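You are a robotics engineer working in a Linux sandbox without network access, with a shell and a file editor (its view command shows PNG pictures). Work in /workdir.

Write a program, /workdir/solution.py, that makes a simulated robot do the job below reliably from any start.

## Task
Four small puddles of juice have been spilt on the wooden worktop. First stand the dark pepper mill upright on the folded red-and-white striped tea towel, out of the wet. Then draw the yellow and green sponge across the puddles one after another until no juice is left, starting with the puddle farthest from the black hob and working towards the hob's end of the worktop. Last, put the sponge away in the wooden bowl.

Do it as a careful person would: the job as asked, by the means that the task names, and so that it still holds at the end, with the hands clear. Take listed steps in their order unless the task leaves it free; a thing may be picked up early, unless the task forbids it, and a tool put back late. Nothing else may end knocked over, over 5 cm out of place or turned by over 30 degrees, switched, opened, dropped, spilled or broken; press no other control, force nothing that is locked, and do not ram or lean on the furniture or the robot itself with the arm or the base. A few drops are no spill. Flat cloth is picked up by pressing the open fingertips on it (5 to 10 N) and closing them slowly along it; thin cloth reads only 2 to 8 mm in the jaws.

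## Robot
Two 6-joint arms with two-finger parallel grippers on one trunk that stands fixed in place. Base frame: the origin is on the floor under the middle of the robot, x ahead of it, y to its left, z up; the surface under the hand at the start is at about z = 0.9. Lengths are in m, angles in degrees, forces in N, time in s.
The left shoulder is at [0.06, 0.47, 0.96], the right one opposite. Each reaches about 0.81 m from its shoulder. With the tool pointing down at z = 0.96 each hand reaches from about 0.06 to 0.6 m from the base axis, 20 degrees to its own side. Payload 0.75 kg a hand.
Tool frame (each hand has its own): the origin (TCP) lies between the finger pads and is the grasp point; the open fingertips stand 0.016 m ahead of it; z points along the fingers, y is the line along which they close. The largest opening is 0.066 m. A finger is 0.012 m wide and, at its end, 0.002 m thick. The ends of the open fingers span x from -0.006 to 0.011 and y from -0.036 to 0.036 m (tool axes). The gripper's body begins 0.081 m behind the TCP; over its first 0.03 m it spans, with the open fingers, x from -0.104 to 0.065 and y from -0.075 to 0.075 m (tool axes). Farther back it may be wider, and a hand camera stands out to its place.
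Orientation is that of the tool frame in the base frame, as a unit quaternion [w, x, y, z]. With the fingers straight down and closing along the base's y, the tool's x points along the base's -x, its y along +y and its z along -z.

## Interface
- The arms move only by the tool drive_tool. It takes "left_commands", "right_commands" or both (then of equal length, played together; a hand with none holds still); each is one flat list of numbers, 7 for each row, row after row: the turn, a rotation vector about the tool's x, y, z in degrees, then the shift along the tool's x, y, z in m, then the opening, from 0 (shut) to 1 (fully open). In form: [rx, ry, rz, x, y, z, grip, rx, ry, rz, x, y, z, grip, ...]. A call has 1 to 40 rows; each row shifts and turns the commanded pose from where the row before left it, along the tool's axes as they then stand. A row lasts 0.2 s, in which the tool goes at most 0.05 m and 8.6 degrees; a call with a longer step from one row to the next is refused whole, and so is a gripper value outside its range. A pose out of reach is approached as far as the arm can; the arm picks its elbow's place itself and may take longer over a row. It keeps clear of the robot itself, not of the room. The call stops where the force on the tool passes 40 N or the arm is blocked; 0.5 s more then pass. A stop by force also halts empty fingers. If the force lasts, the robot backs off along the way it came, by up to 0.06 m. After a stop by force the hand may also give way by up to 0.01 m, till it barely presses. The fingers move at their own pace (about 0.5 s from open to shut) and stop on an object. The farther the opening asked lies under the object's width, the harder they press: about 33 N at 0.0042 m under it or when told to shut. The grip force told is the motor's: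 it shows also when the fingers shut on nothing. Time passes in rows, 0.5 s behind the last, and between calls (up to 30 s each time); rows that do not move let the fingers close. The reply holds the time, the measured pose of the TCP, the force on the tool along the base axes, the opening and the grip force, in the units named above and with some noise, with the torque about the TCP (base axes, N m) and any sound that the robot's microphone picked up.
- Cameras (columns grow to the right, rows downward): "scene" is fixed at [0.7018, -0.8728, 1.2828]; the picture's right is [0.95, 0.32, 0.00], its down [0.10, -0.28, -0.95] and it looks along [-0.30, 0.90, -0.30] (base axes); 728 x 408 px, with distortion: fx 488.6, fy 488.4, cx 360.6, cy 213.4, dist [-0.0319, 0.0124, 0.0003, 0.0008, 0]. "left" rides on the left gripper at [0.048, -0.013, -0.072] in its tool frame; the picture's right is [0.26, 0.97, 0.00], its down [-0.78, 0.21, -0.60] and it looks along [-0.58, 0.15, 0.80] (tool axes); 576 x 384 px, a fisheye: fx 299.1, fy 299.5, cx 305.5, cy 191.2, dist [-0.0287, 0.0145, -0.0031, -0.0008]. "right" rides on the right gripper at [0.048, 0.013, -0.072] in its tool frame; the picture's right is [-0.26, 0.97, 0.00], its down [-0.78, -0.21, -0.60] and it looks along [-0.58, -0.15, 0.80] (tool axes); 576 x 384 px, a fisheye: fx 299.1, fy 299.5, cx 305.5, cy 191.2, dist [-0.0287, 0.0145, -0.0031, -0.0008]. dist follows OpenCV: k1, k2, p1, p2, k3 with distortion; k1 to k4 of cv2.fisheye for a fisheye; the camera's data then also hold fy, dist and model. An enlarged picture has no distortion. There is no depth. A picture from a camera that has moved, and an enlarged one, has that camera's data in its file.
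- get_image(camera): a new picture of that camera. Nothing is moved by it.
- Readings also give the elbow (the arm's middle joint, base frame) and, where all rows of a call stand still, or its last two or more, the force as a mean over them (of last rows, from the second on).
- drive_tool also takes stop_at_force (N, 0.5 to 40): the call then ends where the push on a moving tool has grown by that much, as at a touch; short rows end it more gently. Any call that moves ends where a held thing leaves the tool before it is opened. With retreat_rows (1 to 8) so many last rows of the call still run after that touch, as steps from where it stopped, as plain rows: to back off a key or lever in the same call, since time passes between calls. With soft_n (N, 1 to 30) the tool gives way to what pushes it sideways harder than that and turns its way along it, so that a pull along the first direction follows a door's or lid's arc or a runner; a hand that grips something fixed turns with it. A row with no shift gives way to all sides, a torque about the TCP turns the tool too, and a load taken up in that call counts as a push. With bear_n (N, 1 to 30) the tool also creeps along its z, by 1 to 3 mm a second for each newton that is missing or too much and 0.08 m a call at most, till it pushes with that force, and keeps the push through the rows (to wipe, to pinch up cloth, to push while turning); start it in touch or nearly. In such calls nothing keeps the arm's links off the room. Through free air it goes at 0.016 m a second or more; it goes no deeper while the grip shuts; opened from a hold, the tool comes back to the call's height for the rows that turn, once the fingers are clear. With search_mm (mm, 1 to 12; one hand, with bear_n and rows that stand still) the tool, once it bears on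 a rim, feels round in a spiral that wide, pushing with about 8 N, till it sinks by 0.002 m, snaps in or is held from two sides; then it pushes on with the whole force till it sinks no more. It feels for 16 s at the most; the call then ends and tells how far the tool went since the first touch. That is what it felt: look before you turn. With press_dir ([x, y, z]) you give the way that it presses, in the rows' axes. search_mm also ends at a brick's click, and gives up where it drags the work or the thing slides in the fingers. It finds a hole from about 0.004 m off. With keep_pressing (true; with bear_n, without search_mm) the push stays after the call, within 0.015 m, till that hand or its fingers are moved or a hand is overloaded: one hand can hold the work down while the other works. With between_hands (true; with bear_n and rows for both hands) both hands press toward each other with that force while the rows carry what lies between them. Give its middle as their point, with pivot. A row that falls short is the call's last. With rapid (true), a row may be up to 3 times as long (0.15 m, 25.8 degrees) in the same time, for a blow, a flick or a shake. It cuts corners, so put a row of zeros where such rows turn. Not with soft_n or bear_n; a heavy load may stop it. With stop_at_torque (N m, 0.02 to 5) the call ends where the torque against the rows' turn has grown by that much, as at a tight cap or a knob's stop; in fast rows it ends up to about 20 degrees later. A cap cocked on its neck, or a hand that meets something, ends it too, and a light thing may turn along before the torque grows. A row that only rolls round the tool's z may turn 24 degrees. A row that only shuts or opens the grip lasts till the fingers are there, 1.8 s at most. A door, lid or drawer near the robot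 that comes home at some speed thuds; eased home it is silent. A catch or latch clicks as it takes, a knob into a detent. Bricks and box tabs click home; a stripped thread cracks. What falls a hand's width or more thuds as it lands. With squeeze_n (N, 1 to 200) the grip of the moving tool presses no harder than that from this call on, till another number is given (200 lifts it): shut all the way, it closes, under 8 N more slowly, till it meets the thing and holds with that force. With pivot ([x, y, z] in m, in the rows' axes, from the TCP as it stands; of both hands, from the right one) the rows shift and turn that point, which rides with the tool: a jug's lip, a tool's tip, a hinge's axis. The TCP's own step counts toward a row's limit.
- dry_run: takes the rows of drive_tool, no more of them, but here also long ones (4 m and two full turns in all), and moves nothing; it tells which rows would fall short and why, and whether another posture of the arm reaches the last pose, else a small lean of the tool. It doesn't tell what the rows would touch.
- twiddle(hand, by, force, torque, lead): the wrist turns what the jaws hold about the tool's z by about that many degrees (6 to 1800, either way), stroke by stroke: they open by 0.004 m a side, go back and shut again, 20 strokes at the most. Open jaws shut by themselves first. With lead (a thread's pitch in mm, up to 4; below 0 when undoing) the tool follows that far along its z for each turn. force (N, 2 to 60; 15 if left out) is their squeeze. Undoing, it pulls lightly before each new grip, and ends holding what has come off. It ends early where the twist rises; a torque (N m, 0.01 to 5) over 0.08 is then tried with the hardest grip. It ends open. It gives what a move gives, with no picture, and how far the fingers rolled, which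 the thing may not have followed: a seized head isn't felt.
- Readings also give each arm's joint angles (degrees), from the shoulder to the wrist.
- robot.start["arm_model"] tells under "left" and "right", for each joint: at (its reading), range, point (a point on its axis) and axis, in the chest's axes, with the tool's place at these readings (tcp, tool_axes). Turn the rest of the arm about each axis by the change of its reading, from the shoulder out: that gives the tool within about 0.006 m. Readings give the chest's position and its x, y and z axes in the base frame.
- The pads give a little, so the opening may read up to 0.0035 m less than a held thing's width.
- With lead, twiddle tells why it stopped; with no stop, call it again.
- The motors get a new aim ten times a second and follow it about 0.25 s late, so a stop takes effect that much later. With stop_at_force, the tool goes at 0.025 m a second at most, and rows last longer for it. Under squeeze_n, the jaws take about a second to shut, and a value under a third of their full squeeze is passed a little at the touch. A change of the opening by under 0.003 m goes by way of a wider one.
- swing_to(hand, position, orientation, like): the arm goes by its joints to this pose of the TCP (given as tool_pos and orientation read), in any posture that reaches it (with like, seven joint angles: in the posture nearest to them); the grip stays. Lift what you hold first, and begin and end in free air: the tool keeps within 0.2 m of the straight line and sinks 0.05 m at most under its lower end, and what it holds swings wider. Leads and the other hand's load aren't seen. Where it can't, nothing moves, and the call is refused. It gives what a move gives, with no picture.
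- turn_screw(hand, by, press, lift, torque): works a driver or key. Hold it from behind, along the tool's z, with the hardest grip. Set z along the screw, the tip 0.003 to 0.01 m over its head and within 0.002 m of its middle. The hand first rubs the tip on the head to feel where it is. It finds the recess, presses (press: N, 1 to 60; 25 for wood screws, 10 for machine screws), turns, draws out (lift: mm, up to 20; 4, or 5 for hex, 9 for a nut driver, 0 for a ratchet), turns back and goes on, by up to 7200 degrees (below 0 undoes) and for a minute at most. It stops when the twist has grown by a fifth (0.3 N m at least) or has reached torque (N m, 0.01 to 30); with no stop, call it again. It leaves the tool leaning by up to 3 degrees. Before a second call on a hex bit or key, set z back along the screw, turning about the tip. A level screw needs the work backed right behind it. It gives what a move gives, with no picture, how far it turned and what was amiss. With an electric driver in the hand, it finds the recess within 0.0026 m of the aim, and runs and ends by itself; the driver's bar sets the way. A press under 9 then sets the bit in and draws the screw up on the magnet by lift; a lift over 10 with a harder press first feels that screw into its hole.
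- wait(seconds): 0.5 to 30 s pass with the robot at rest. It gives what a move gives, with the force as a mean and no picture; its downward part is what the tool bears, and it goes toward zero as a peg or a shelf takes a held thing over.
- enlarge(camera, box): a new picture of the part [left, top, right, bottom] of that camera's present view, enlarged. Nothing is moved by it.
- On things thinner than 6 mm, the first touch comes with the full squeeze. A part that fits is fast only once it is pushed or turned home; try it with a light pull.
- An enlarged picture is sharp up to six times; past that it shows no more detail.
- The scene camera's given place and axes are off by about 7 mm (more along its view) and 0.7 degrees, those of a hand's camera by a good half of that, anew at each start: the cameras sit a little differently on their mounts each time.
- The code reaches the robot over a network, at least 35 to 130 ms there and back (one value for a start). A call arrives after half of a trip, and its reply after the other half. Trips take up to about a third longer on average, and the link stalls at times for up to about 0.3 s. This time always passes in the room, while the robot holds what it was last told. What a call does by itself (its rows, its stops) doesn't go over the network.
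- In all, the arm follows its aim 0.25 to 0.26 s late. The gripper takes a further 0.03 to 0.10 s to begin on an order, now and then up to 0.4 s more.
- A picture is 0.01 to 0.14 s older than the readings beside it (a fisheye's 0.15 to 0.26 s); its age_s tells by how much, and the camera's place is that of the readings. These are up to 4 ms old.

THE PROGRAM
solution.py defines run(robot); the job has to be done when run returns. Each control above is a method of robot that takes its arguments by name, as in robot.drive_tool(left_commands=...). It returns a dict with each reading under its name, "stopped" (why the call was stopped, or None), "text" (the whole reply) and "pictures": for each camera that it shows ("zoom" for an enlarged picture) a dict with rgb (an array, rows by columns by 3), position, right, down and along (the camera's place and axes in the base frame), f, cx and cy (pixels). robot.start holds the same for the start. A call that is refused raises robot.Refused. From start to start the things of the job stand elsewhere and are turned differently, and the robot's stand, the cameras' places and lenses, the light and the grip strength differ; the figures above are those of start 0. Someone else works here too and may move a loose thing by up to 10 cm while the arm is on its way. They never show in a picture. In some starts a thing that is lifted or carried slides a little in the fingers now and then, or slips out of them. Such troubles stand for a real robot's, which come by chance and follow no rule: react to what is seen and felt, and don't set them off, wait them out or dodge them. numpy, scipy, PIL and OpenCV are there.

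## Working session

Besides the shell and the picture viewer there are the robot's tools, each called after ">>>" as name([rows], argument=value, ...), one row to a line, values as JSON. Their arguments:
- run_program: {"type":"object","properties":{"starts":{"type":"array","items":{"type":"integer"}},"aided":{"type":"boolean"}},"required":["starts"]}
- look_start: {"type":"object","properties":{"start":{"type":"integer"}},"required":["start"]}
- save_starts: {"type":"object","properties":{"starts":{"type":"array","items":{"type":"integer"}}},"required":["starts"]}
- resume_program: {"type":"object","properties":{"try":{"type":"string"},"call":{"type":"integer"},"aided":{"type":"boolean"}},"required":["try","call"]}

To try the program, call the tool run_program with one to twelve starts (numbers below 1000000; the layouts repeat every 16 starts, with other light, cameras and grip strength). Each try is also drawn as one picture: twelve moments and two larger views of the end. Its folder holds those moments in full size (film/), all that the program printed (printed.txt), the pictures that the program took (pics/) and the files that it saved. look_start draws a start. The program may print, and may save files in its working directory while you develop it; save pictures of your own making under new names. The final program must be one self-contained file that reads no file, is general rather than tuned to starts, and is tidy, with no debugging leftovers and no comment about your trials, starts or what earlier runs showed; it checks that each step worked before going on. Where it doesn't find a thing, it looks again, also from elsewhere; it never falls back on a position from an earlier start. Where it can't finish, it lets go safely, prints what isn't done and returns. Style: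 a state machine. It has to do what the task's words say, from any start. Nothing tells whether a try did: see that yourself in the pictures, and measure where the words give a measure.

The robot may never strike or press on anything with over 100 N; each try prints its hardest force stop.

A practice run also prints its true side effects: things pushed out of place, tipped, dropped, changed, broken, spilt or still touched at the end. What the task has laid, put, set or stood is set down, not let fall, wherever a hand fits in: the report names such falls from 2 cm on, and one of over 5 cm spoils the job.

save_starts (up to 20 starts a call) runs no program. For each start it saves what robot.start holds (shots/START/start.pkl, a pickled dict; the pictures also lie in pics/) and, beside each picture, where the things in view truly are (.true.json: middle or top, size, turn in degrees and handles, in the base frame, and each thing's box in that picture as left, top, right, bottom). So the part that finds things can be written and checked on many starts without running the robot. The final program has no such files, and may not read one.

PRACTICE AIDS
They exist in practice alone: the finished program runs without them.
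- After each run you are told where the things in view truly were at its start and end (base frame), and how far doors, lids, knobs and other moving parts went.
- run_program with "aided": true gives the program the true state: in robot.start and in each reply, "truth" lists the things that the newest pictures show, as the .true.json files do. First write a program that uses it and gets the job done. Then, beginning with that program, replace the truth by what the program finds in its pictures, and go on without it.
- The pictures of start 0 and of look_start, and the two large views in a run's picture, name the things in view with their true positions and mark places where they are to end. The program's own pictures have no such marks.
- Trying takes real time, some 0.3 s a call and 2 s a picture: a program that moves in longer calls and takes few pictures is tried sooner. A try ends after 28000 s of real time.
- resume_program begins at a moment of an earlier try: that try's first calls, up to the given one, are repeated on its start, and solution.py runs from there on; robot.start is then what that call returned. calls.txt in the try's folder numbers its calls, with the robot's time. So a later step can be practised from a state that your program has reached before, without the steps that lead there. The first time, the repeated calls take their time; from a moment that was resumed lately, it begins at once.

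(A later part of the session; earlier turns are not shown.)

```bash
cd /workdir && cat src/30_worktop* src/40_arm*
```

```text
# ---------------------------------------------------------------- the worktop's grain as a map

class Worktop:
    """A top-down mosaic of the wood grain. A picture that is laid on it gives its camera's true pose."""

    STEP = 0.0015
    PATCH = 16

    def __init__(self):
        self.points = plane(WORK_CENTRE, WORK_REACH, self.STEP, TOP)
        self.total = np.zeros(self.points.shape[:2], np.float32)
        self.count = np.zeros_like(self.total)

    def grain(self, view):
        """The picture's grain as seen from above, evened out in contrast, and where it holds."""
        distance = np.linalg.norm(self.points - view.pose.p, axis=-1)
        sharp = distance ** 2 / max(view.pose.p[2] - TOP, 1e-3) / view.focal[0] < 0.006
        layers = np.dstack([np.log(view.green + view.blue), shrunk(view.wood(), 3)])
        shade, wood = cv2.split(view.sample(layers, self.points))
        valid = ((wood > 0.99) & sharp).astype(np.float32)

        def mean(image, sigma):
            return blur(image * valid, sigma) / (blur(valid, sigma) + 1e-6)

        detail = (mean(shade, 0.8) - mean(shade, 5)) * valid
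        return np.tanh(detail / (1.5 * np.sqrt(mean(detail ** 2, 8)) + 0.0045)), valid

    def matches(self, first, second, search):
        """Places of patches of the first grain, their places in the second, and each match's weight."""
        (a, valid_a), (b, valid_b) = first, second
        half, side = self.PATCH, 2 * self.PATCH + 1
        shared = cv2.blur(valid_a * valid_b, (side, side))
        energy = cv2.boxFilter(b * b, -1, (side, side), normalize=False)
        edge, found = half + search, []
        for i, j in np.argwhere(shared[edge:-edge:half, edge:-edge:half] > 0.7) * half + edge:
            patch = a[i - half:i + half + 1, j - half:j + half + 1]
            own = (patch * patch).sum() + 1e-6
            score = cv2.matchTemplate(b[i - edge:i + edge + 1, j - edge:j + edge + 1], patch, cv2.TM_CCORR)
            near = energy[i - search:i + search + 1, j - search:j + search + 1]
            score /= np.sqrt(own * np.maximum(0.3 * own, near))
            u, v = np.unravel_index(score.argmax(), score.shape)
            if score[u, v] < 0.55 or min(u, v) == 0 or max(u, v) == 2 * search:
                continue
            q = score[u - 1:u + 2, v - 1:v + 2]
            skew = (q[0, 2] + q[2, 0] - q[0, 0] - q[2, 2]) / 4
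            curve = np.array([[2 * q[1, 1] - q[0, 1] - q[2, 1], skew], [skew, 2 * q[1, 1] - q[1, 0] - q[1, 2]]])
            if np.linalg.eigvalsh(curve)[0] < 0.003:
                continue
            fine = np.linalg.solve(curve, [(q[2, 1] - q[0, 1]) / 2, (q[1, 2] - q[1, 0]) / 2])
            if np.abs(fine).max() < 1.5:
                shift = np.append(fine + [u - search, v - search], 0) * self.STEP
                weight = np.linalg.cholesky(curve / (1.05 - q[1, 1])).T / self.STEP
                found.append((self.points[i, j], self.points[i, j] + shift, weight))
        return found

    @staticmethod
    def adjust(poses, priors, pairs, slack):
        """Move the cameras till matched rays meet on the worktop. Returns the poses and each one's support.

        priors holds (pose, spread in m, spread in rad) for each camera, and pairs holds
        (camera, other camera, ray, other ray, weight) with the rays in the cameras' frames.
        """
        count = len(poses)
        if not pairs:
            return poses, np.zeros(count, int)
        one, two, ray_one, ray_two, weight = (np.array(column) for column in zip(*pairs))
        p, R = np.array([pose.p for pose in poses]), np.array([pose.R for pose in poses])
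        prior_p, prior_R = (np.array([prior[0][k] for prior in priors]) for k in (0, 1))
        firmness = np.repeat([prior[1:] for prior in priors], 3).astype(float) ** -2
        slots = np.hstack([one[:, None] * 6 + np.arange(6), two[:, None] * 6 + np.arange(6)])

        def landing(index, rays):
            ray = np.einsum("nij,nj->ni", R[index], rays)
            ray *= ((TOP - p[index, 2]) / ray[:, 2])[:, None]
            slide = np.eye(3)[:2] - (ray[:, :2] / ray[:, 2:])[:, :, None] * UP
            swing = np.cross(np.eye(3), ray[:, None]).transpose(0, 2, 1)
            return (p[index] + ray)[:, :2], np.concatenate([slide, slide @ swing], 2)

        for widening in np.maximum(1, np.linspace(4, -1.5, 15)):
            (a, slope_a), (b, slope_b) = landing(one, ray_one), landing(two, ray_two)
            miss = np.einsum("nij,nj->ni", weight, a - b)
            size = np.linalg.norm(miss, axis=1)
            trust = (1 + (size / (slack * widening)) ** 2) ** -2 / slack ** 2
            slope = weight @ np.concatenate([slope_a, -slope_b], 2)
            normal = np.diag(firmness)
            pull = firmness * np.hstack([p - prior_p, turn_of(R @ prior_R.transpose(0, 2, 1))]).ravel()
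            np.add.at(normal, (slots[:, :, None], slots[:, None]), np.einsum("n,nki,nkj->nij", trust, slope, slope))
            np.add.at(pull, slots, np.einsum("n,nki,nk->ni", trust, slope, miss))
            step = -np.linalg.solve(normal, pull).reshape(count, 6)
            p, R = p + step[:, :3], turn(step[:, 3:]) @ R
        good = size < 0.6
        support = np.bincount(np.r_[one[good], two[good]], minlength=count)
        return [Pose(*pose) for pose in zip(p, R)], support

    def join(self, views):
        """Make the poses of overlapping views agree with one another. Returns each view's support."""
        priors = [(view.given, 0.008, 0.06 if view.fisheye else 0.012) for view in views]
        for search, slack in ((30, 3.0), (14, 1.2), (5, 0.5)):
            grains = [self.grain(view) for view in views]
            pairs = [(i, j, views[i].pose.local(a), views[j].pose.local(b), weight)
                     for i, j in combinations(range(len(views)), 2)
                     for a, b, weight in self.matches(grains[i], grains[j], search)]
            poses, support = self.adjust([view.pose for view in views], priors, pairs, slack)
            for view, pose in zip(views, poses):
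                view.pose = pose
        return support

    def add(self, view):
        grain, valid = self.grain(view)
        self.total += grain
        self.count += valid

    def locate(self, view):
        """Correct a view's roughly known pose against the mosaic. Returns whether that worked."""
        mosaic = self.total / np.maximum(self.count, 1), (self.count > 0).astype(np.float32)
        above, guess = Pose(UP * (TOP + 1), np.eye(3)), view.pose
        priors = [(guess, 0.003, 0.012), (above, 1e-7, 1e-7)]
        for search, slack in ((10, 1.0), (4, 0.4)):
            pairs = [(0, 1, view.pose.local(a), above.local(b), weight)
                     for a, b, weight in self.matches(self.grain(view), mosaic, search)]
            (view.pose, _), support = self.adjust([view.pose, above], priors, pairs, slack)
        found = support[0] >= max(12, 0.6 * len(pairs))
        if not found:
            view.pose = guess
        return found


# ---------------------------------------------------------------- arms

class Setback(Exception):
    """A step did not work out."""


def wires(*lines):
    """Points along these lines in the tool's frame and along their mirror images in the other finger."""
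    points = np.concatenate([np.linspace(a, b, 5) for line in lines for a, b in zip(line, line[1:])])
    return np.concatenate([points, points * [1, -1, 1]])


class Arm:
    """One arm, driven in true poses: its reading errors are calibrated and its friction is led."""

    TIPS = np.array([[0.0095, -0.0328, 0.016], [0.0095, 0.0328, 0.016]])  # corners the camera sees
    HAND = wires([(0.011, 0.036, 0.016), (0.02, 0.06, -0.04), (0.025, 0.072, -0.081), (0.025, 0, -0.081)],
                 [(-0.006, 0.036, 0.016), (-0.025, 0.05, -0.06), (-0.025, 0.072, -0.081), (-0.025, 0, -0.081)],
                 [(0.025, 0.072, -0.081), (0.025, 0.072, -0.111), (0.03, 0.03, -0.12), (0.03, 0.03, -0.2)],
                 [(0.03, 0.01, -0.1), (0.065, 0.02, -0.095), (0.065, 0.02, -0.075)],
                 [(-0.025, 0.025, -0.11), (-0.13, 0.025, -0.09)])
    LINK_RADIUS = 0.03
    ERROR_SPREAD = np.array([0.02, 0.006, 0.006, 0.06, 0.02, 0.015] + [0.005] * 3 + [0.007] * 3)

    def __init__(self, robot, name):
        self.robot, self.name = robot, name
        self.side = 1 if name == "left" else -1
        self.chain = Chain(robot.start["arm_model"][name], np.array(robot.start["chest position"]))
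        self.note(robot.start)
        self.given_mount = self.reading.inverse() @ View(robot.start["pictures"][name]).given
        self.errors = np.zeros(12)      # joint offsets, then shift and turn of the camera on its mount
        self.drift = np.zeros(3)        # what the last picture showed beyond them
        self.samples = []               # (pose read, its posture, the camera's true pose)
        self.tip_rays = self.fingers = None
        self.grip, self.load = 1.0, 0.0
        self.held = self.hold = None    # the shape in the fingers, and its pose in the tool's frame
        self.anchor()

    def note(self, reply):
        w, x, y, z = reply[self.name + "_orientation"]
        self.reading = Pose(np.array(reply[self.name + "_tool_pos"]), Rotation.from_quat([x, y, z, w]).as_matrix())
        self.gap = reply[self.name + "_finger_gap"]
        self.squeeze = reply[self.name + "_grasp_force"]
        self.joints = reply[self.name + "_joint angles"]

    def anchor(self):
        """Make the commanded pose a known one, since the rows of drive_tool only add to it."""
        for _ in range(4):
            self.aim, posture = self.reading, self.chain.posture(self.reading)
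            self.lag = self.trailing(posture, self.aim, 0)
            self.command = self.chain.bent(self.aim, -self.lag, posture)
            x, y, z, w = Rotation.from_matrix(self.command.R).as_quat().tolist()
            try:
                reply = self.robot.swing_to(hand=self.name, position=self.command.p.tolist(),
                                            orientation=[w, x, y, z], like=self.joints)
            except self.robot.Refused:
                dbg("anchor refused")
                return
            self.note(reply)
            if not reply["stopped"]:
                return

    # -- calibration

    def mount(self, errors):
        return Pose(self.given_mount.p + errors[6:9], turn(errors[9:]) @ self.given_mount.R)

    def true(self, reading):
        return self.chain.bent(reading, self.errors[:6]).shifted(self.drift)

    def as_read(self, pose):
        return self.chain.bent(pose.shifted(-self.drift), -self.errors[:6])

    @property
    def pose(self):
        return self.true(self.reading)

    def learn_fingers(self, views):
        """Find the open fingers, which stay dark in all pictures, and the corners of their tips."""
        light = blur(np.max([view.rgb.max(2) for view in views], 0), 0.6)
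        self.fingers = grown(light < 0.55 * np.percentile(light, 90), 3)
        fine, rays = cv2.resize(light, None, fx=4, fy=4), []
        for tip in self.TIPS:
            u, v = views[0].lens(self.given_mount.local(tip)).astype(int)
            window = fine[4 * (v - 40):4 * (v + 45), 4 * (u - 45):4 * (u + 45)]
            rows, columns = np.nonzero(blobs(window < np.percentile(window, [4, 90]).mean(), 1)[0])
            best = np.argmax(-0.6 * np.sign(tip[1]) * columns - rows)
            rays.append([u - 45.375 + columns[best] / 4, v - 40.375 + rows[best] / 4])
        self.tip_rays = views[0].lens, np.array(rays)

    def add_sample(self, view):
        reading = view.given @ self.given_mount.inverse()
        self.samples.append((reading, self.chain.posture(reading), view))

    def misfit(self, errors, placed=lambda pose: pose):
        """How badly these errors explain the cameras' true poses and the fingertips' pixels."""
        mount = self.mount(errors)
        lens, tips = self.tip_rays
        parts = [errors / self.ERROR_SPREAD, (lens(mount.local(self.TIPS)) - tips).ravel() / 1.2]
        for reading, posture, view in self.samples:
            model, seen = self.chain.bent(reading, errors[:6], posture) @ mount, placed(view.pose)
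            parts += [(seen.p - model.p) / 0.001, turn_of(seen.R @ model.R.T) / 0.003]
        return np.concatenate(parts)

    def snap(self):
        """A picture from this hand, posed by the calibration."""
        view = View(self.robot.get_image(camera=self.name)["pictures"][self.name])
        view.pose = self.true(view.given @ self.given_mount.inverse()) @ self.mount(self.errors)
        if self.fingers is not None:
            view.blind = self.fingers
        return view

    def look(self, worktop):
        """A picture from this hand, posed by the wood grain where it can be; that renews the calibration."""
        view = self.snap()
        if worktop.locate(view):
            self.add_sample(view)
            self.errors = least_squares(self.misfit, self.errors, loss="soft_l1", max_nfev=4).x
            model = self.chain.bent(self.samples[-1][0], self.errors[:6])
            self.drift = (view.pose @ self.mount(self.errors).inverse()).p - model.p
        return view

    # -- room to move

    def body(self, pose):
        """Balls that outline the arm and what it holds: their middles and radii."""
        shoulder, _, elbow, wrist = self.chain.posture(pose)[2][:4]
        links = np.concatenate([np.linspace(shoulder, elbow, 10), np.linspace(elbow, wrist, 10)])
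        points = [links, pose.place(self.HAND)]
        if self.held:
            points.append((pose @ self.hold).place(stack((*self.held.size[:3], 0.0))))
        points = np.concatenate(points)
        return points, self.LINK_RADIUS * (np.arange(len(points)) < len(links))

    def strain(self, pose):
        """0 in an easy posture, 1 at the edge of the reach or of a joint, or near a straight wrist."""
        stretch = self.chain.stretch(pose)
        roll, bend = np.degrees(np.abs(self.chain.posture(pose)[0][3:5]))
        return max(0.0, (stretch - 0.53) / 0.058, (0.25 - stretch) / 0.07,
                   (30 - bend) / 17, (bend - 105) / 15, (roll - 95) / 45)

    def risk(self, pose, things):
        """The strain, or if that is worse the nearness to things: 1 at a finger's width."""
        points, radii = self.body(pose)
        room = min((thing.clearance(points) - radii).min() for thing in things) if things else 1.0
        return max(self.strain(pose), (0.022 - room) / 0.012)

    def eased(self, pose):
        """The pose, steepened and drawn in as far as an easy posture asks for."""
        inward = -level(heading_of(self.chain.wrist(pose) - self.chain.shoulder))
        options = [Pose.aimed(pose.p + back * inward, pose.heading, max(pose.tilt - steeper, 0))
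                   for back, steeper in sorted(product(np.arange(0, 0.25, 0.015), range(0, 40, 6)),
                                               key=lambda change: change[0] + 0.003 * change[1])]
        return next((option for option in options if self.strain(option) < 0.75), pose)

    def route(self, goal, things):
        """The lowest way to a pose that keeps clear of things and of awkward postures."""
        start = self.true(self.aim)
        allowed = max(1.0, self.risk(start, things), self.risk(goal, things))

        def raised(pose, z):
            return self.eased(Pose.aimed(at_height(pose.p, max(z, pose.p[2])), pose.heading, min(pose.tilt, 35)))

        def excess(way):
            return sum(max(0.0, self.risk(a.toward(b, share), things) - allowed - 0.05)
                       for a, b in zip([start] + way, way) for share in np.linspace(0, 1, 14))

        ways = [[goal]] + [[raised(start, z), raised(goal, z), goal] for z in (0.97, 1.01, 1.06, 1.11, 1.17)]
        return min(ways, key=excess)

    # -- motion

    def trailing(self, posture, pose, direction, share=1.0):
        """How far the joints rest from their commands (rad) after turning in these directions."""
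        _, axes, pivots = posture
        out = np.cross(axes[1], UP)
        elbow, wrist, tool = (np.array([pivots[2], pivots[3], pose.p]) - pivots[0]) @ out
        weight = 0.5 * elbow + 0.5 * wrist + (0.3 + 2.0 * self.load) * tool
        sag = np.array([0, 0.35 + 2.0 * weight, 0.54 + self.load, 0, self.load, 0])
        friction = np.array([0.2, 0.35 + 1.8 * weight, 0.6, 0.4, 0.35, 0.35])
        return np.radians(sag - direction * friction * share)

    def send(self, commands, **options):
        """Drive through commanded poses. Returns whether nothing stopped the arm."""
        rows, last = [], self.command
        for command in commands:
            distance, angle = last.apart(command)
            count = int(max(distance / 0.048, angle / 8.2)) + 1
            for part in [last.toward(command, (i + 1) / count) for i in range(count)]:
                step = last.inverse() @ part
                rows.append([*np.degrees(turn_of(step.R)).tolist(), *step.p.tolist(), float(self.grip)])
                last = part
        self.command = last
        for first in range(0, len(rows), 40):
            flat = [number for row in rows[first:first + 40] for number in row]
            reply = self.robot.drive_tool(**{self.name + "_commands": flat}, **options)
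            self.note(reply)
            if reply["stopped"] or "out of reach" in reply["text"]:
                self.anchor()
                return False
        return True

    def follow(self, path, pause=0, **options):
        """Drive through true poses, one a row, leading each joint by what it will trail."""
        angles, commands = self.chain.posture(self.aim)[0], []
        for pose in path:
            self.aim = self.as_read(pose)
            posture = self.chain.posture(self.aim)
            step, angles = posture[0] - angles, posture[0]
            moving = np.clip(np.abs(step) / np.radians(0.12), 0, 1)
            self.lag += moving * (self.trailing(posture, self.aim, np.sign(step)) - self.lag)
            commands.append(self.chain.bent(self.aim, -self.lag, posture))
        return self.send(commands + commands[-1:] * pause, **options)

    def line(self, poses, speed):
        """Poses, one a row, on straight lines through these, easing into and out of each."""
        path, last = [], self.true(self.aim)
        for pose in poses:
            distance, angle = last.apart(pose)
            count = int(max(distance, angle * 0.004) / (speed * ROW_TIME)) + 2
            shares = np.arange(1, count + 1) / count
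            path += [last.toward(pose, s - 0.09 * np.sin(2 * np.pi * s)) for s in shares]
            last = pose
        return path

    def move(self, *poses, speed=0.12, pause=0):
        """Go through these poses. Friction alone can stop a stretched arm, so it is tried once more, slowly."""
        for pose in poses:
            for pace in (speed, speed / 2):
                arrived = self.follow(self.line([pose], pace), pause * (pose is poses[-1]))
                if self.held and not self.gripping:
                    raise Setback(f"the {self.held.name} slipped out of the fingers")
                if arrived:
                    break
            else:
                raise Setback(f"the {self.name} arm was stopped")

    def set_down(self, pose, deepest=0.024):
        """Sink in small steps from just above this pose till what is held stands. Returns whether it does."""
        offsets = []
        for depth in np.arange(-0.018, deepest, 0.003):
            self.move(pose.shifted(-depth * UP), speed=0.04)
            offsets.append(self.pose.p[2] - pose.p[2] + depth)
            dbg("down", depth, offsets[-1])
            if offsets[-1] > min(offsets) + 0.0045:
                return True
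        return False

    def settle(self, pose, within=(0.003, 0.001, 0.003), rounds=6):
        """In free air, correct the hand till it is this near the pose (along, across, up)."""
        frame = np.array([level(pose.heading), pose.R[:, 1], UP])
        for _ in range(rounds):
            if np.all(np.abs(frame @ (self.pose.p - pose.p)) <= within):
                return True
            self.aim = self.as_read(pose)
            posture, now = self.chain.posture(self.aim), self.chain.posture(self.reading)[0]
            short, self.lag = posture[0] - now, now - self.chain.posture(self.command)[0]
            edge = self.trailing(posture, self.aim, np.sign(short), 0.8)
            stuck = (np.abs(short) > np.radians(0.05)) & (short * (self.lag - edge) > 0)
            self.lag[stuck] = edge[stuck]
            self.send([self.chain.bent(self.aim, -self.lag, posture)] * 2)
        return bool(np.all(np.abs(frame @ (self.pose.p - pose.p)) <= within))

        self.grip = opening / OPENING
        for _ in range(4):
            if self.send([self.command]):
                break

    @property
    def gripping(self):
        return self.squeeze > 2.0 and self.gap > 0.025

    def take(self, thing, opening, load):
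        """Close on a thing. Returns whether it is held."""
        self.set_grip(opening)
        dbg("took", self.gap, self.squeeze)
        if self.gripping:
            self.held, self.hold, self.load = thing.shape, self.pose.inverse() @ thing.pose, load
        return self.gripping

    def let_go(self):
        self.held, self.load = None, 0.0
        if self.grip < 1:
            self.set_grip(OPENING)


def calibrate(arms, worktop, views, others):
    """Fit both arms' errors to overlapping pictures, and lay those down as the worktop's map."""
    for arm in arms:
        arm.learn_fingers(views[arm])
        for view in views[arm]:
            view.blind = arm.fingers
    everything = [view for arm in arms for view in views[arm]] + others
    joined = [view for view, support in zip(everything, worktop.join(everything)) if support >= 30]
    for arm in arms:
        arm.samples = []
        for view in views[arm]:
            if view in joined:
                arm.add_sample(view)
    if min(len(arm.samples) for arm in arms) < 3:
        return False

    def placing(x):
        """The joined pictures may still lie shifted, turned and scaled on the worktop as a whole."""
        middle, R = at_height(WORK_CENTRE, TOP), turn(x[2] * UP)
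        return lambda pose: Pose(middle + [x[0], x[1], 0] + (1 + x[3]) * R @ (pose.p - middle), R @ pose.R)

    def misfit(x):
        return np.concatenate([arm.misfit(errors, placing(x)) for arm, errors in zip(arms, x[4:].reshape(-1, 12))])

    fit = least_squares(misfit, np.zeros(4 + 12 * len(arms)), loss="soft_l1", x_scale=0.01).x
    for arm, errors in zip(arms, fit[4:].reshape(-1, 12)):
        arm.errors = errors
    for view in joined:
        view.pose = placing(fit)(view.pose)
        worktop.add(view)
    return True
```

```bash
cd /workdir && cat src/50_find*
```

```text
# ---------------------------------------------------------------- finding things

def ramp(value, low, high):
    return np.clip((value - low) / (high - low), 0, 1)


def darkness(view):
    red, green, _ = view.tones
    return ramp(np.maximum(red, green - 0.2), -0.5, -1.9)


def greenness(view):
    red, green, _ = view.tones
    return ramp(green - red, 0.3, 0.75)


def brownness(view):
    red, green, blue = view.tones
    return ramp(red - blue, 0.12, 0.45) * ramp(green - red, 0.15, 0.0) * ramp(red, -1.0, -0.6)


def stripes(view):
    """Red, and what lies between it."""
    red, green, blue = view.tones
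    redness = ramp(red - green, 0.3, 0.65) * ramp(red, -1.3, -0.9) * ramp(blue - green, -0.15, 0.1)
    return cv2.morphologyEx(redness * ~view.blind, cv2.MORPH_CLOSE, disc(13))


def stack(*layers):
    """Corners of a convex body made of level rounded rectangles: (length, width, corner radius, height)."""
    arc = np.radians(np.arange(0, 360, 10) + 5)
    rim = np.stack([np.cos(arc), np.sin(arc)], -1)
    return np.concatenate([np.c_[np.sign(rim) * [a / 2 - r, b / 2 - r] + r * rim, np.full(len(arc), z)]
                           for a, b, r, z in layers])


def round_stack(*layers):
    return stack(*[(2 * r, 2 * r, r, z) for r, z in layers])


class Shape(NamedTuple):
    """A kind of thing: the room it takes, and the corners and colour of the part that is looked for."""
    name: str
    size: tuple         # length, width, corner radius, height
    corners: np.ndarray
    colour: Callable
    shaded: float = 0.0     # below this height its outline is lost in its shadow

    @property
    def height(self):
        return self.size[3]

    @property
    def round(self):
        return self.size[0] == 2 * self.size[2]


class Sighting(NamedTuple):
    shape: Shape
    p: np.ndarray       # the middle of its foot
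    yaw: float          # the heading of its long axis
    quality: float = 0.0

    @property
    def pose(self):
        return Pose(self.p, turn(np.radians(self.yaw) * UP))

    def beside(self, points):
        """How far points lie outside its footprint."""
        length, width, radius, _ = self.shape.size
        over = np.abs(self.pose.local(points)[..., :2]) - [length / 2 - radius, width / 2 - radius]
        return np.linalg.norm(np.maximum(over, 0), axis=-1) + np.minimum(over.max(-1), 0) - radius

    def clearance(self, points):
        return np.maximum(self.beside(points), points[..., 2] - self.p[2] - self.shape.height)


MILL = Shape("pepper mill", (0.06, 0.06, 0.03, 0.13),
             round_stack((0.0298, 0.084), (0.0298, 0.128), (0.028, 0.130)), darkness)
TOWEL = Shape("tea towel", (0.155, 0.155, 0.005, 0.017),
              stack((0.146, 0.146, 0.005, 0.006), (0.144, 0.144, 0.005, 0.014)), stripes)
SPONGE = Shape("sponge", (0.09, 0.06, 0.008, 0.032),
               stack((0.089, 0.059, 0.008, 0.026), (0.089, 0.059, 0.008, 0.032)), greenness)
BOWL = Shape("bowl", (0.15, 0.15, 0.075, 0.062),
             round_stack((0.035, 0.0), (0.055, 0.015), (0.068, 0.038), (0.073, 0.061)), brownness, 0.05)


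def outline(corners, eye, count=72):
    """Points evenly along a convex body's outline as seen from eye, and the outward normals there."""
    along = unit(corners.mean(0) - eye)
    right = unit(np.cross(along, UP + [1e-3, 0, 0]))
    seen = (corners - eye) @ np.array([right, np.cross(along, right), along]).T
    flat = seen[:, :2] / np.maximum(seen[:, 2:], 1e-3)
    hull = cv2.convexHull(flat.astype(np.float32), returnPoints=False).ravel()
    hull = np.append(hull, hull[0])
    length = np.append(0, np.cumsum(np.linalg.norm(np.diff(flat[hull], axis=0), axis=1)))
    marks = (np.arange(count) + 0.5) * length[-1] / count
    edge = np.searchsorted(length, marks) - 1
    a, b = corners[hull[edge]], corners[hull[edge + 1]]
    points = a + (b - a) * ((marks - length[edge]) / (length[edge + 1] - length[edge]))[:, None]
    normals = unit(np.cross(b - a, points - eye))
    return points, normals * np.sign(((points - corners.mean(0)) * normals).sum(1))[:, None]


def edges_near(view, image, points, normals, reach):
    """How far out along each normal the image drops, whether it does so, and whether that can be seen."""
    offsets = np.linspace(-1.5 * reach, 1.5 * reach, 31)
    line = points[:, None] + offsets[:, None] * normals[:, None]
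    profile = view.sample(image, line)
    drop = profile[:, :-4] - profile[:, 4:]
    peak = np.argmax(drop * (1 - 0.3 * (offsets[2:-2] / reach) ** 2), 1)[:, None]
    weight = np.maximum(drop, 0) ** 2 * (np.abs(np.arange(27) - peak) <= 4) + 1e-12
    found = profile[:, :12].max(1) - profile[:, -12:].min(1) > 0.25
    seen = view.sees(line)[:, 4:-4].all(1)
    return (weight @ offsets[2:-2]) / weight.sum(1), found & seen & (drop.max(1) > 0.08), seen


def fit_outline(guess, views, images):
    """Slide and turn a thing on its level till its outline lies on the pictures' edges."""
    shape = guess.shape
    for reach in np.geomspace(0.18 * shape.size[1] + 0.004, 0.004, 5).tolist() + [0.004]:
        rows, fill, total = [], [], 0
        for view, image in zip(views, images):
            corners = guess.pose.place(shape.corners)
            pixel = np.linalg.norm(corners.mean(0) - view.pose.p) / view.focal[0]
            points, normals = outline(corners, view.pose.p)
            shift, found, seen = edges_near(view, image, points, normals, max(reach, 3 * pixel))
            seen &= points[:, 2] - guess.p[2] > shape.shaded
            swing = (np.cross(UP, points - guess.p) * normals).sum(1) * (not shape.round)
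            rows.append(np.c_[normals[:, :2], swing, shift][found & seen] / (0.0006 + pixel))
            fill += list(view.sample(image, (0.7 * points + 0.3 * corners.mean(0))[None])[0, seen])
            total += seen.sum()
        rows = np.concatenate(rows)
        if len(rows) < 15:
            return guess._replace(quality=0.0)
        step = np.zeros(3)
        for softness in (400 * reach, 200 * reach, 150 * reach):
            weight = 1 / (1 + ((rows[:, 3] - rows[:, :3] @ step) / softness) ** 2)
            normal = rows[:, :3].T * weight @ rows[:, :3] + np.diag([100.0, 100.0, 0.3]) ** 2
            step = np.linalg.solve(normal, rows[:, :3].T * weight @ rows[:, 3])
        matched = (np.abs(rows[:, 3] - rows[:, :3] @ step) < 1.5).sum()
        guess = Sighting(shape, guess.p + [step[0], step[1], 0], guess.yaw + np.degrees(step[2]),
                         float(matched / max(total, 40) * np.mean(fill)))
    return guess


def find(shape, views, centre=WORK_CENTRE, reach=WORK_REACH, base=TOP, least=0.35):
    """The best place for a thing of this shape that stands on the level base, or None."""
    images = [shape.colour(view) for view in views]
    grid = plane(centre, reach, 0.006, base)
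    middle = shape.corners.mean(0)
    radius = np.abs(shape.corners[:, 1]).max()
    core = [middle + 0.6 * radius * level(angle) for angle in range(0, 360, 60)]
    ring = [middle + 1.9 * radius * level(angle) for angle in range(0, 360, 45)]
    score, seen = np.zeros(grid.shape[:2]), np.zeros(grid.shape[:2])
    for view, image in zip(views, images):
        layers = np.dstack([image * ~view.blind, ~view.blind])
        inside, outside = (np.mean([view.sample(layers, grid + p) for p in part], 0) for part in (core, ring))
        score += inside[..., 0] - 0.6 * outside[..., 0] * inside[..., 1]
        seen += inside[..., 1]
    score /= seen + 0.4
    peaks = (score >= cv2.dilate(score, disc(4))) & (score > 0.15)
    places = [at_height(centre, base), *grid[peaks][np.argsort(-score[peaks])][:5]]
    fits = [fit_outline(Sighting(shape, place, yaw), views, images)
            for place in places for yaw in ((0,) if shape.round else range(0, 180, 36))]
    best = max(fits, key=lambda fit: fit.quality)
    fits += [fit_outline(best._replace(p=best.p + 0.008 * level(angle)), views, images) for angle in range(0, 360, 90)]
    best = max(fits, key=lambda fit: fit.quality)
    dbg("find", shape.name, len(views), best.p.round(4), round(best.yaw), round(best.quality, 2))
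    return best if best.quality >= least else None


def standing_out(view, weights, least, grid, step):
    """Where on a level grid this mix of the tones exceeds that of the wood around, and where wood is seen."""
    red, green, blue = view.tones
    plain = ~view.blind & (red > -0.45) & (np.abs(green - red) < 0.3) & (blue - red < 0.35)
    tint, seen = cv2.split(view.sample(np.dstack([np.dstack(view.tones) @ weights, shrunk(plain, 2)]), grid))
    seen = seen > 0.99
    if not seen.any():
        return seen, seen
    tint = np.where(seen, tint - np.median(tint[seen]), 0)
    around = cv2.medianBlur(np.clip(128 + 200 * tint, 0, 255).astype(np.uint8), 2 * int(0.045 / step) + 1)
    return binary_fill_holes(seen & (tint - (around - 128.0) / 200 > least)), seen


def find_puddles(views, things):
    """The points of each puddle, the plainest first. Views agree on it, and dry wood lies all round it."""
    step = 0.002
    grid = plane(WORK_CENTRE, WORK_REACH, step, TOP)
    yellower = (-0.8, 1.8, -1.0), 0.085
    wet, plain, seen = np.sum([(*standing_out(view, *yellower, grid, step), view.sees(grid)) for view in views], 0)
    agreed = binary_fill_holes(shrunk(grown((wet >= 2) & (wet >= 0.25 * plain), 2), 2))
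    found = []
    for part in blobs(grown(shrunk(agreed, 3), 5) & agreed, 0.0005 / step ** 2):
        ring = grown(part, 9) & ~grown(part, 3)
        dry = (plain - wet)[ring].sum() / seen[ring].sum()
        puddle = grid[part]
        if dry > 0.7 and np.ptp(puddle, axis=0).max() < 0.085 and all(
                thing.beside(puddle.mean(0)) > 0.02 for thing in things):
            found.append((dry * plain[part].sum() / seen[part].sum(), puddle))
    dbg("puddles", [(round(s, 2), p.mean(0)[:2].round(3).tolist(), len(p) * 4) for s, p in found])
    return [puddle for _, puddle in sorted(found, key=lambda entry: -entry[0])]


def juice_left(view, puddle):
    """The points about a puddle that are still wet, not merely damp; None if not all of it is in view."""
    step = 0.001
    grid = plane(puddle.mean(0), 0.08, step, TOP)
    distance = KDTree(puddle).query(grid)[0]
    duller = (-1.0, 0.3, -0.13), 0.07
    wet, seen = standing_out(view, *duller, grid, step)
    if seen[distance < 0.003].mean() < 0.95:
        return None
    return np.concatenate([grid[:0, 0]] + [grid[part] for part in blobs(wet & (distance < 0.012), 8)])


def find_hob(views):
    """The middle of the largest black patch between the worktop's two ends, or None."""
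    grid = plane((0.9, 0.0), (0.6, 1.3), 0.01, TOP + 0.01)
    dark, wood, seen = np.sum([cv2.split(view.sample(np.dstack(
        [view.tones[0] < -0.7, view.wood(), np.ones_like(view.blind)]) * ~view.blind[..., None], grid))
        for view in views], 0)
    front = (wood[:40] > 0.5 * seen[:40]).mean(0) > 0.25
    black = blobs(shrunk((dark > 0.6 * seen) & (seen > 0.9) & front, 4), 20)
    dbg("black", [(grid[part].mean(0)[:2].round(2).tolist(), int(part.sum())) for part in black])
    return grid[black[0]].mean(0) if black else None
```

```bash
cd /workdir && cat src/55_plan*
```

```text
# ---------------------------------------------------------------- choosing poses

MILL_GRIP_HEIGHT = 0.063    # on the jar, under the head that turns
SPONGE_GRIP_HEIGHT = 0.028
PRESSING_HEIGHT = 0.0445    # the fingertips dent the sponge's top


def cheapest(options):
    return min(options, key=lambda option: option[0])


def bearing(arm, point):
    return heading_of(point - arm.chain.shoulder)


def vantage(arm, target, swing=0.0, distance=0.3, farthest=0.42):
    """A high pose on the arm's own side from which its camera sees the target between the fingers."""
    out = np.clip(span(target, arm.chain.shoulder) - distance, 0.24, farthest)
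    point = at_height(arm.chain.shoulder + out * level(bearing(arm, target) + swing), TOP + 0.25)
    point[0] = max(point[0], 0.22)
    tilt = np.degrees(np.arctan2(span(point, target) + 0.07, 0.3)) - 26
    return arm.eased(Pose.aimed(point, heading_of(target - point), np.clip(tilt, 0, 35)))


def plan_mill_grip(arm, mill, things):
    def option(swing, tilt):
        heading = bearing(arm, mill.p) + swing
        pose = Pose.aimed(mill.p + MILL_GRIP_HEIGHT * UP - 0.001 * level(heading), heading, tilt)
        return max(arm.risk(pose, things), 0.6) + abs(swing) / 200 + tilt / 100, pose

    return cheapest(option(swing, tilt) for swing in range(-20, 21, 10) for tilt in (42, 48, 54))[1]


def plan_mill_place(arm, towel, things):
    def option(swing):
        point = towel.p + (TOWEL.height + MILL_GRIP_HEIGHT) * UP
        pose = Pose.aimed(point, bearing(arm, towel.p) + swing, arm.hold.inverse().tilt)
        return max(arm.risk(pose, things), 0.6) + abs(swing) / 200, pose

    return cheapest(option(swing) for swing in range(-60, 61, 10))[1]


def sponge_grips(arm, sponge, wiping_reach):
    """Cost and pose of each way to hold the sponge across its width, given how far it has to be put out."""
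    radial = bearing(arm, sponge.p)
    along = radial + wrapped(sponge.yaw - radial, 180)
    for tilt, offset in product((38, 46, 54), (0.008, 0.015, 0.022)):
        pose = Pose.aimed(sponge.p + SPONGE_GRIP_HEIGHT * UP - offset * level(along), along, tilt)
        outmost = at_height(arm.chain.shoulder + (wiping_reach - offset - 0.032) * level(0), pose.p[2])
        wiping = (arm.chain.stretch(Pose.aimed(outmost, 0, tilt)) - 0.53) / 0.058
        yield max(wiping, 0.3) + tilt / 100 + 8 * offset, pose


def plan_sponge_grip(arm, sponge, things, wiping_reach):
    """The risk of the best grip, and its pose."""
    def option(cost, pose):
        risk = arm.risk(pose, things)
        return cost + max(risk, 0.5), risk, pose

    return cheapest(option(*grip) for grip in sponge_grips(arm, sponge, wiping_reach))[1:]


def straddle(grip):
    """The way down to a grip on the sponge, which is all but as wide as the open jaws.

    The hand rolls so that one fingertip gets down beside the sponge first. That one nudges
    the sponge along, which leaves all the play to the other.
    """
    tip = Pose(np.array([0.011, -OPENING / 2, 0.016]), np.eye(3))

    def pose(nudge, height, roll):
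        point = at_height((grip @ tip).p + nudge * grip.R[:, 1], TOP + SPONGE.height + height)
        return Pose(point, grip.R @ turn(np.radians(roll) * UP)) @ tip.inverse()

    return [pose(-0.004, 0.01, 15), pose(-0.004, -0.006, 15), pose(0.003, -0.007, 15), pose(0.004, -0.008, 0),
            grip.shifted(0.0025 * grip.R[:, 1])]


def plan_shove(arms, wiper, sponge, things, juice, wiping_reach):
    """How to drag and twist the sponge by its top to where the wiper can grip it: arm, first and last pose."""
    def room(point):
        return np.array([thing.beside(point) for thing in things] + [span(point, spot) - 0.03 for spot in juice])

    goals, least = [], np.minimum(0.065, room(sponge.p) - 0.002)
    for shift in plane((0, 0), 0.09, 0.03, 0.0).reshape(-1, 3):
        if all(np.all(room(sponge.p + share * shift) > least) for share in np.linspace(0.25, 1, 4)):
            for swing in (-20, 0, 20):
                twist = wrapped(bearing(wiper, sponge.p + shift) + swing - sponge.yaw, 180)
                for part in (twist, twist / 2):
                    goal = sponge._replace(p=sponge.p + shift, yaw=sponge.yaw + part)
                    risk = wiper.risk(cheapest(sponge_grips(wiper, goal, wiping_reach))[1], things)
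                    if np.linalg.norm(shift) > 0.01 or abs(part) > 10:
                        goals.append((max(risk, 0.5) + 3 * np.linalg.norm(shift) + abs(part) / 500, goal))
    options = []
    for arm, swing, tilt, offset in product(arms, range(-40, 41, 10), (50, 57, 64), (0.008, 0.02)):
        heading = bearing(arm, sponge.p) + swing
        first = Pose.aimed(sponge.p + PRESSING_HEIGHT * UP - offset * level(heading), heading, tilt)
        first_risk = arm.risk(first, things)
        if first_risk < 1:
            hold = sponge.pose.inverse() @ first
            for cost, goal in sorted(goals, key=lambda entry: entry[0])[:40]:
                last = goal.pose @ hold
                risk = max(first_risk, *(arm.risk(first.toward(last, share), things) for share in (0.5, 1)))
                if risk < 1:
                    cost += 0.6 * max(risk, 0.5) + 10 * offset + tilt / 500 + 0.6 * (arm is not wiper)
                    options.append((cost, arm, first, last))
    if not options:
        raise Setback("the sponge is out of reach")
    return cheapest(options)[1:]


def plan_stroke(arm, juice, later, things):
    """The ends of a sideways stroke that covers this juice and spares the later puddles."""
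    middle = at_height(juice.mean(0), TOP)
    later = np.concatenate([juice[:0], *later])
    tool = arm.hold.inverse()

    def end(foot, heading, side):
        """The farthest place to one side that the sponge may go to."""
        for run in (0.055, 0.04, 0.025, 0.01, -0.005):
            sponge = Sighting(SPONGE, foot + side * run * level(heading + 90), heading)
            pose = sponge.pose @ tool
            risk = arm.risk(pose, things)
            spared = sponge.beside(later).min(initial=1.0) > 0.004
            if spared and risk < max(1.0, arm.strain(pose) + 1e-6) and risk < 1.15:
                break
        return run, risk + 0.5 * (not spared), pose

    def option(swing, back):
        heading = bearing(arm, middle) + swing
        foot = middle - back * level(heading)
        margin = SPONGE.size[0] / 2 - np.abs((juice - foot) @ level(heading)).max()
        (run_a, risk_a, a), (run_b, risk_b, b) = end(foot, heading, 1), end(foot, heading, -1)
        cost = (max(risk_a, risk_b, 0.5) + 40 * max(0.016 - margin, 0) - 4 * (run_a + run_b)
                + 20 * max(0.06 - run_a - run_b, 0) + abs(heading - arm.pose.heading) / 300)
        return (cost, a, b, margin, run_a, run_b) if run_a >= run_b else (cost, b, a, margin, run_a, run_b)

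    best = cheapest(option(swing, back) for swing in range(-50, 51, 10) for back in (0, 0.006, 0.012, 0.018))
    dbg("stroke", best[0], best[3:], best[1].heading, arm.chain.stretch(best[1]), arm.chain.stretch(best[2]))
    return best[1:3]


def plan_withdrawal(arm, puddle, things):
    """Where to hold the sponge so that the other hand has a clear view of a puddle."""
    tool = arm.hold.inverse()

    def option(direction, swing):
        foot = puddle.mean(0) + 0.14 * level(direction) + 0.03 * UP
        pose = Sighting(SPONGE, foot, bearing(arm, foot) + swing).pose @ tool
        return (max(arm.risk(pose, things), 0.6) + abs(direction + 120) / 200
                + abs(pose.heading - arm.pose.heading) / 100), pose

    return cheapest(option(direction, swing) for direction in range(-135, 46, 15) for swing in range(-40, 41, 10))[1]


def plan_release(arm, bowl):
    """The pose that has the sponge just above its bed in the bowl and the open hand clear of the wall."""
    wall = np.linspace((0.055, 0.015), (0.073, 0.06), 12)
    held_tilt = arm.hold.inverse().tilt

    def option(swing, steeper, higher):
        pose = Pose.aimed(bowl.p, bearing(arm, bowl.p) + swing, held_tilt - steeper)
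        middle = (pose @ arm.hold).place(SPONGE.height / 2 * UP)
        pose = pose.shifted(bowl.p + (0.046 + higher) * UP - middle)
        hand = pose.place(arm.HAND) - bowl.p
        room = KDTree(wall).query(np.c_[np.hypot(hand[:, 0], hand[:, 1]), hand[:, 2]])[0].min()
        return max(arm.strain(pose), 0.6, (0.022 - room) / 0.011) + 25 * higher + steeper / 60 + abs(swing) / 300, pose

    return cheapest(option(swing, steeper, higher) for swing in range(-40, 41, 20)
                    for steeper in (0, 6, 12, 18, 24) for higher in (0, 0.003, 0.006, 0.009))[1]
```

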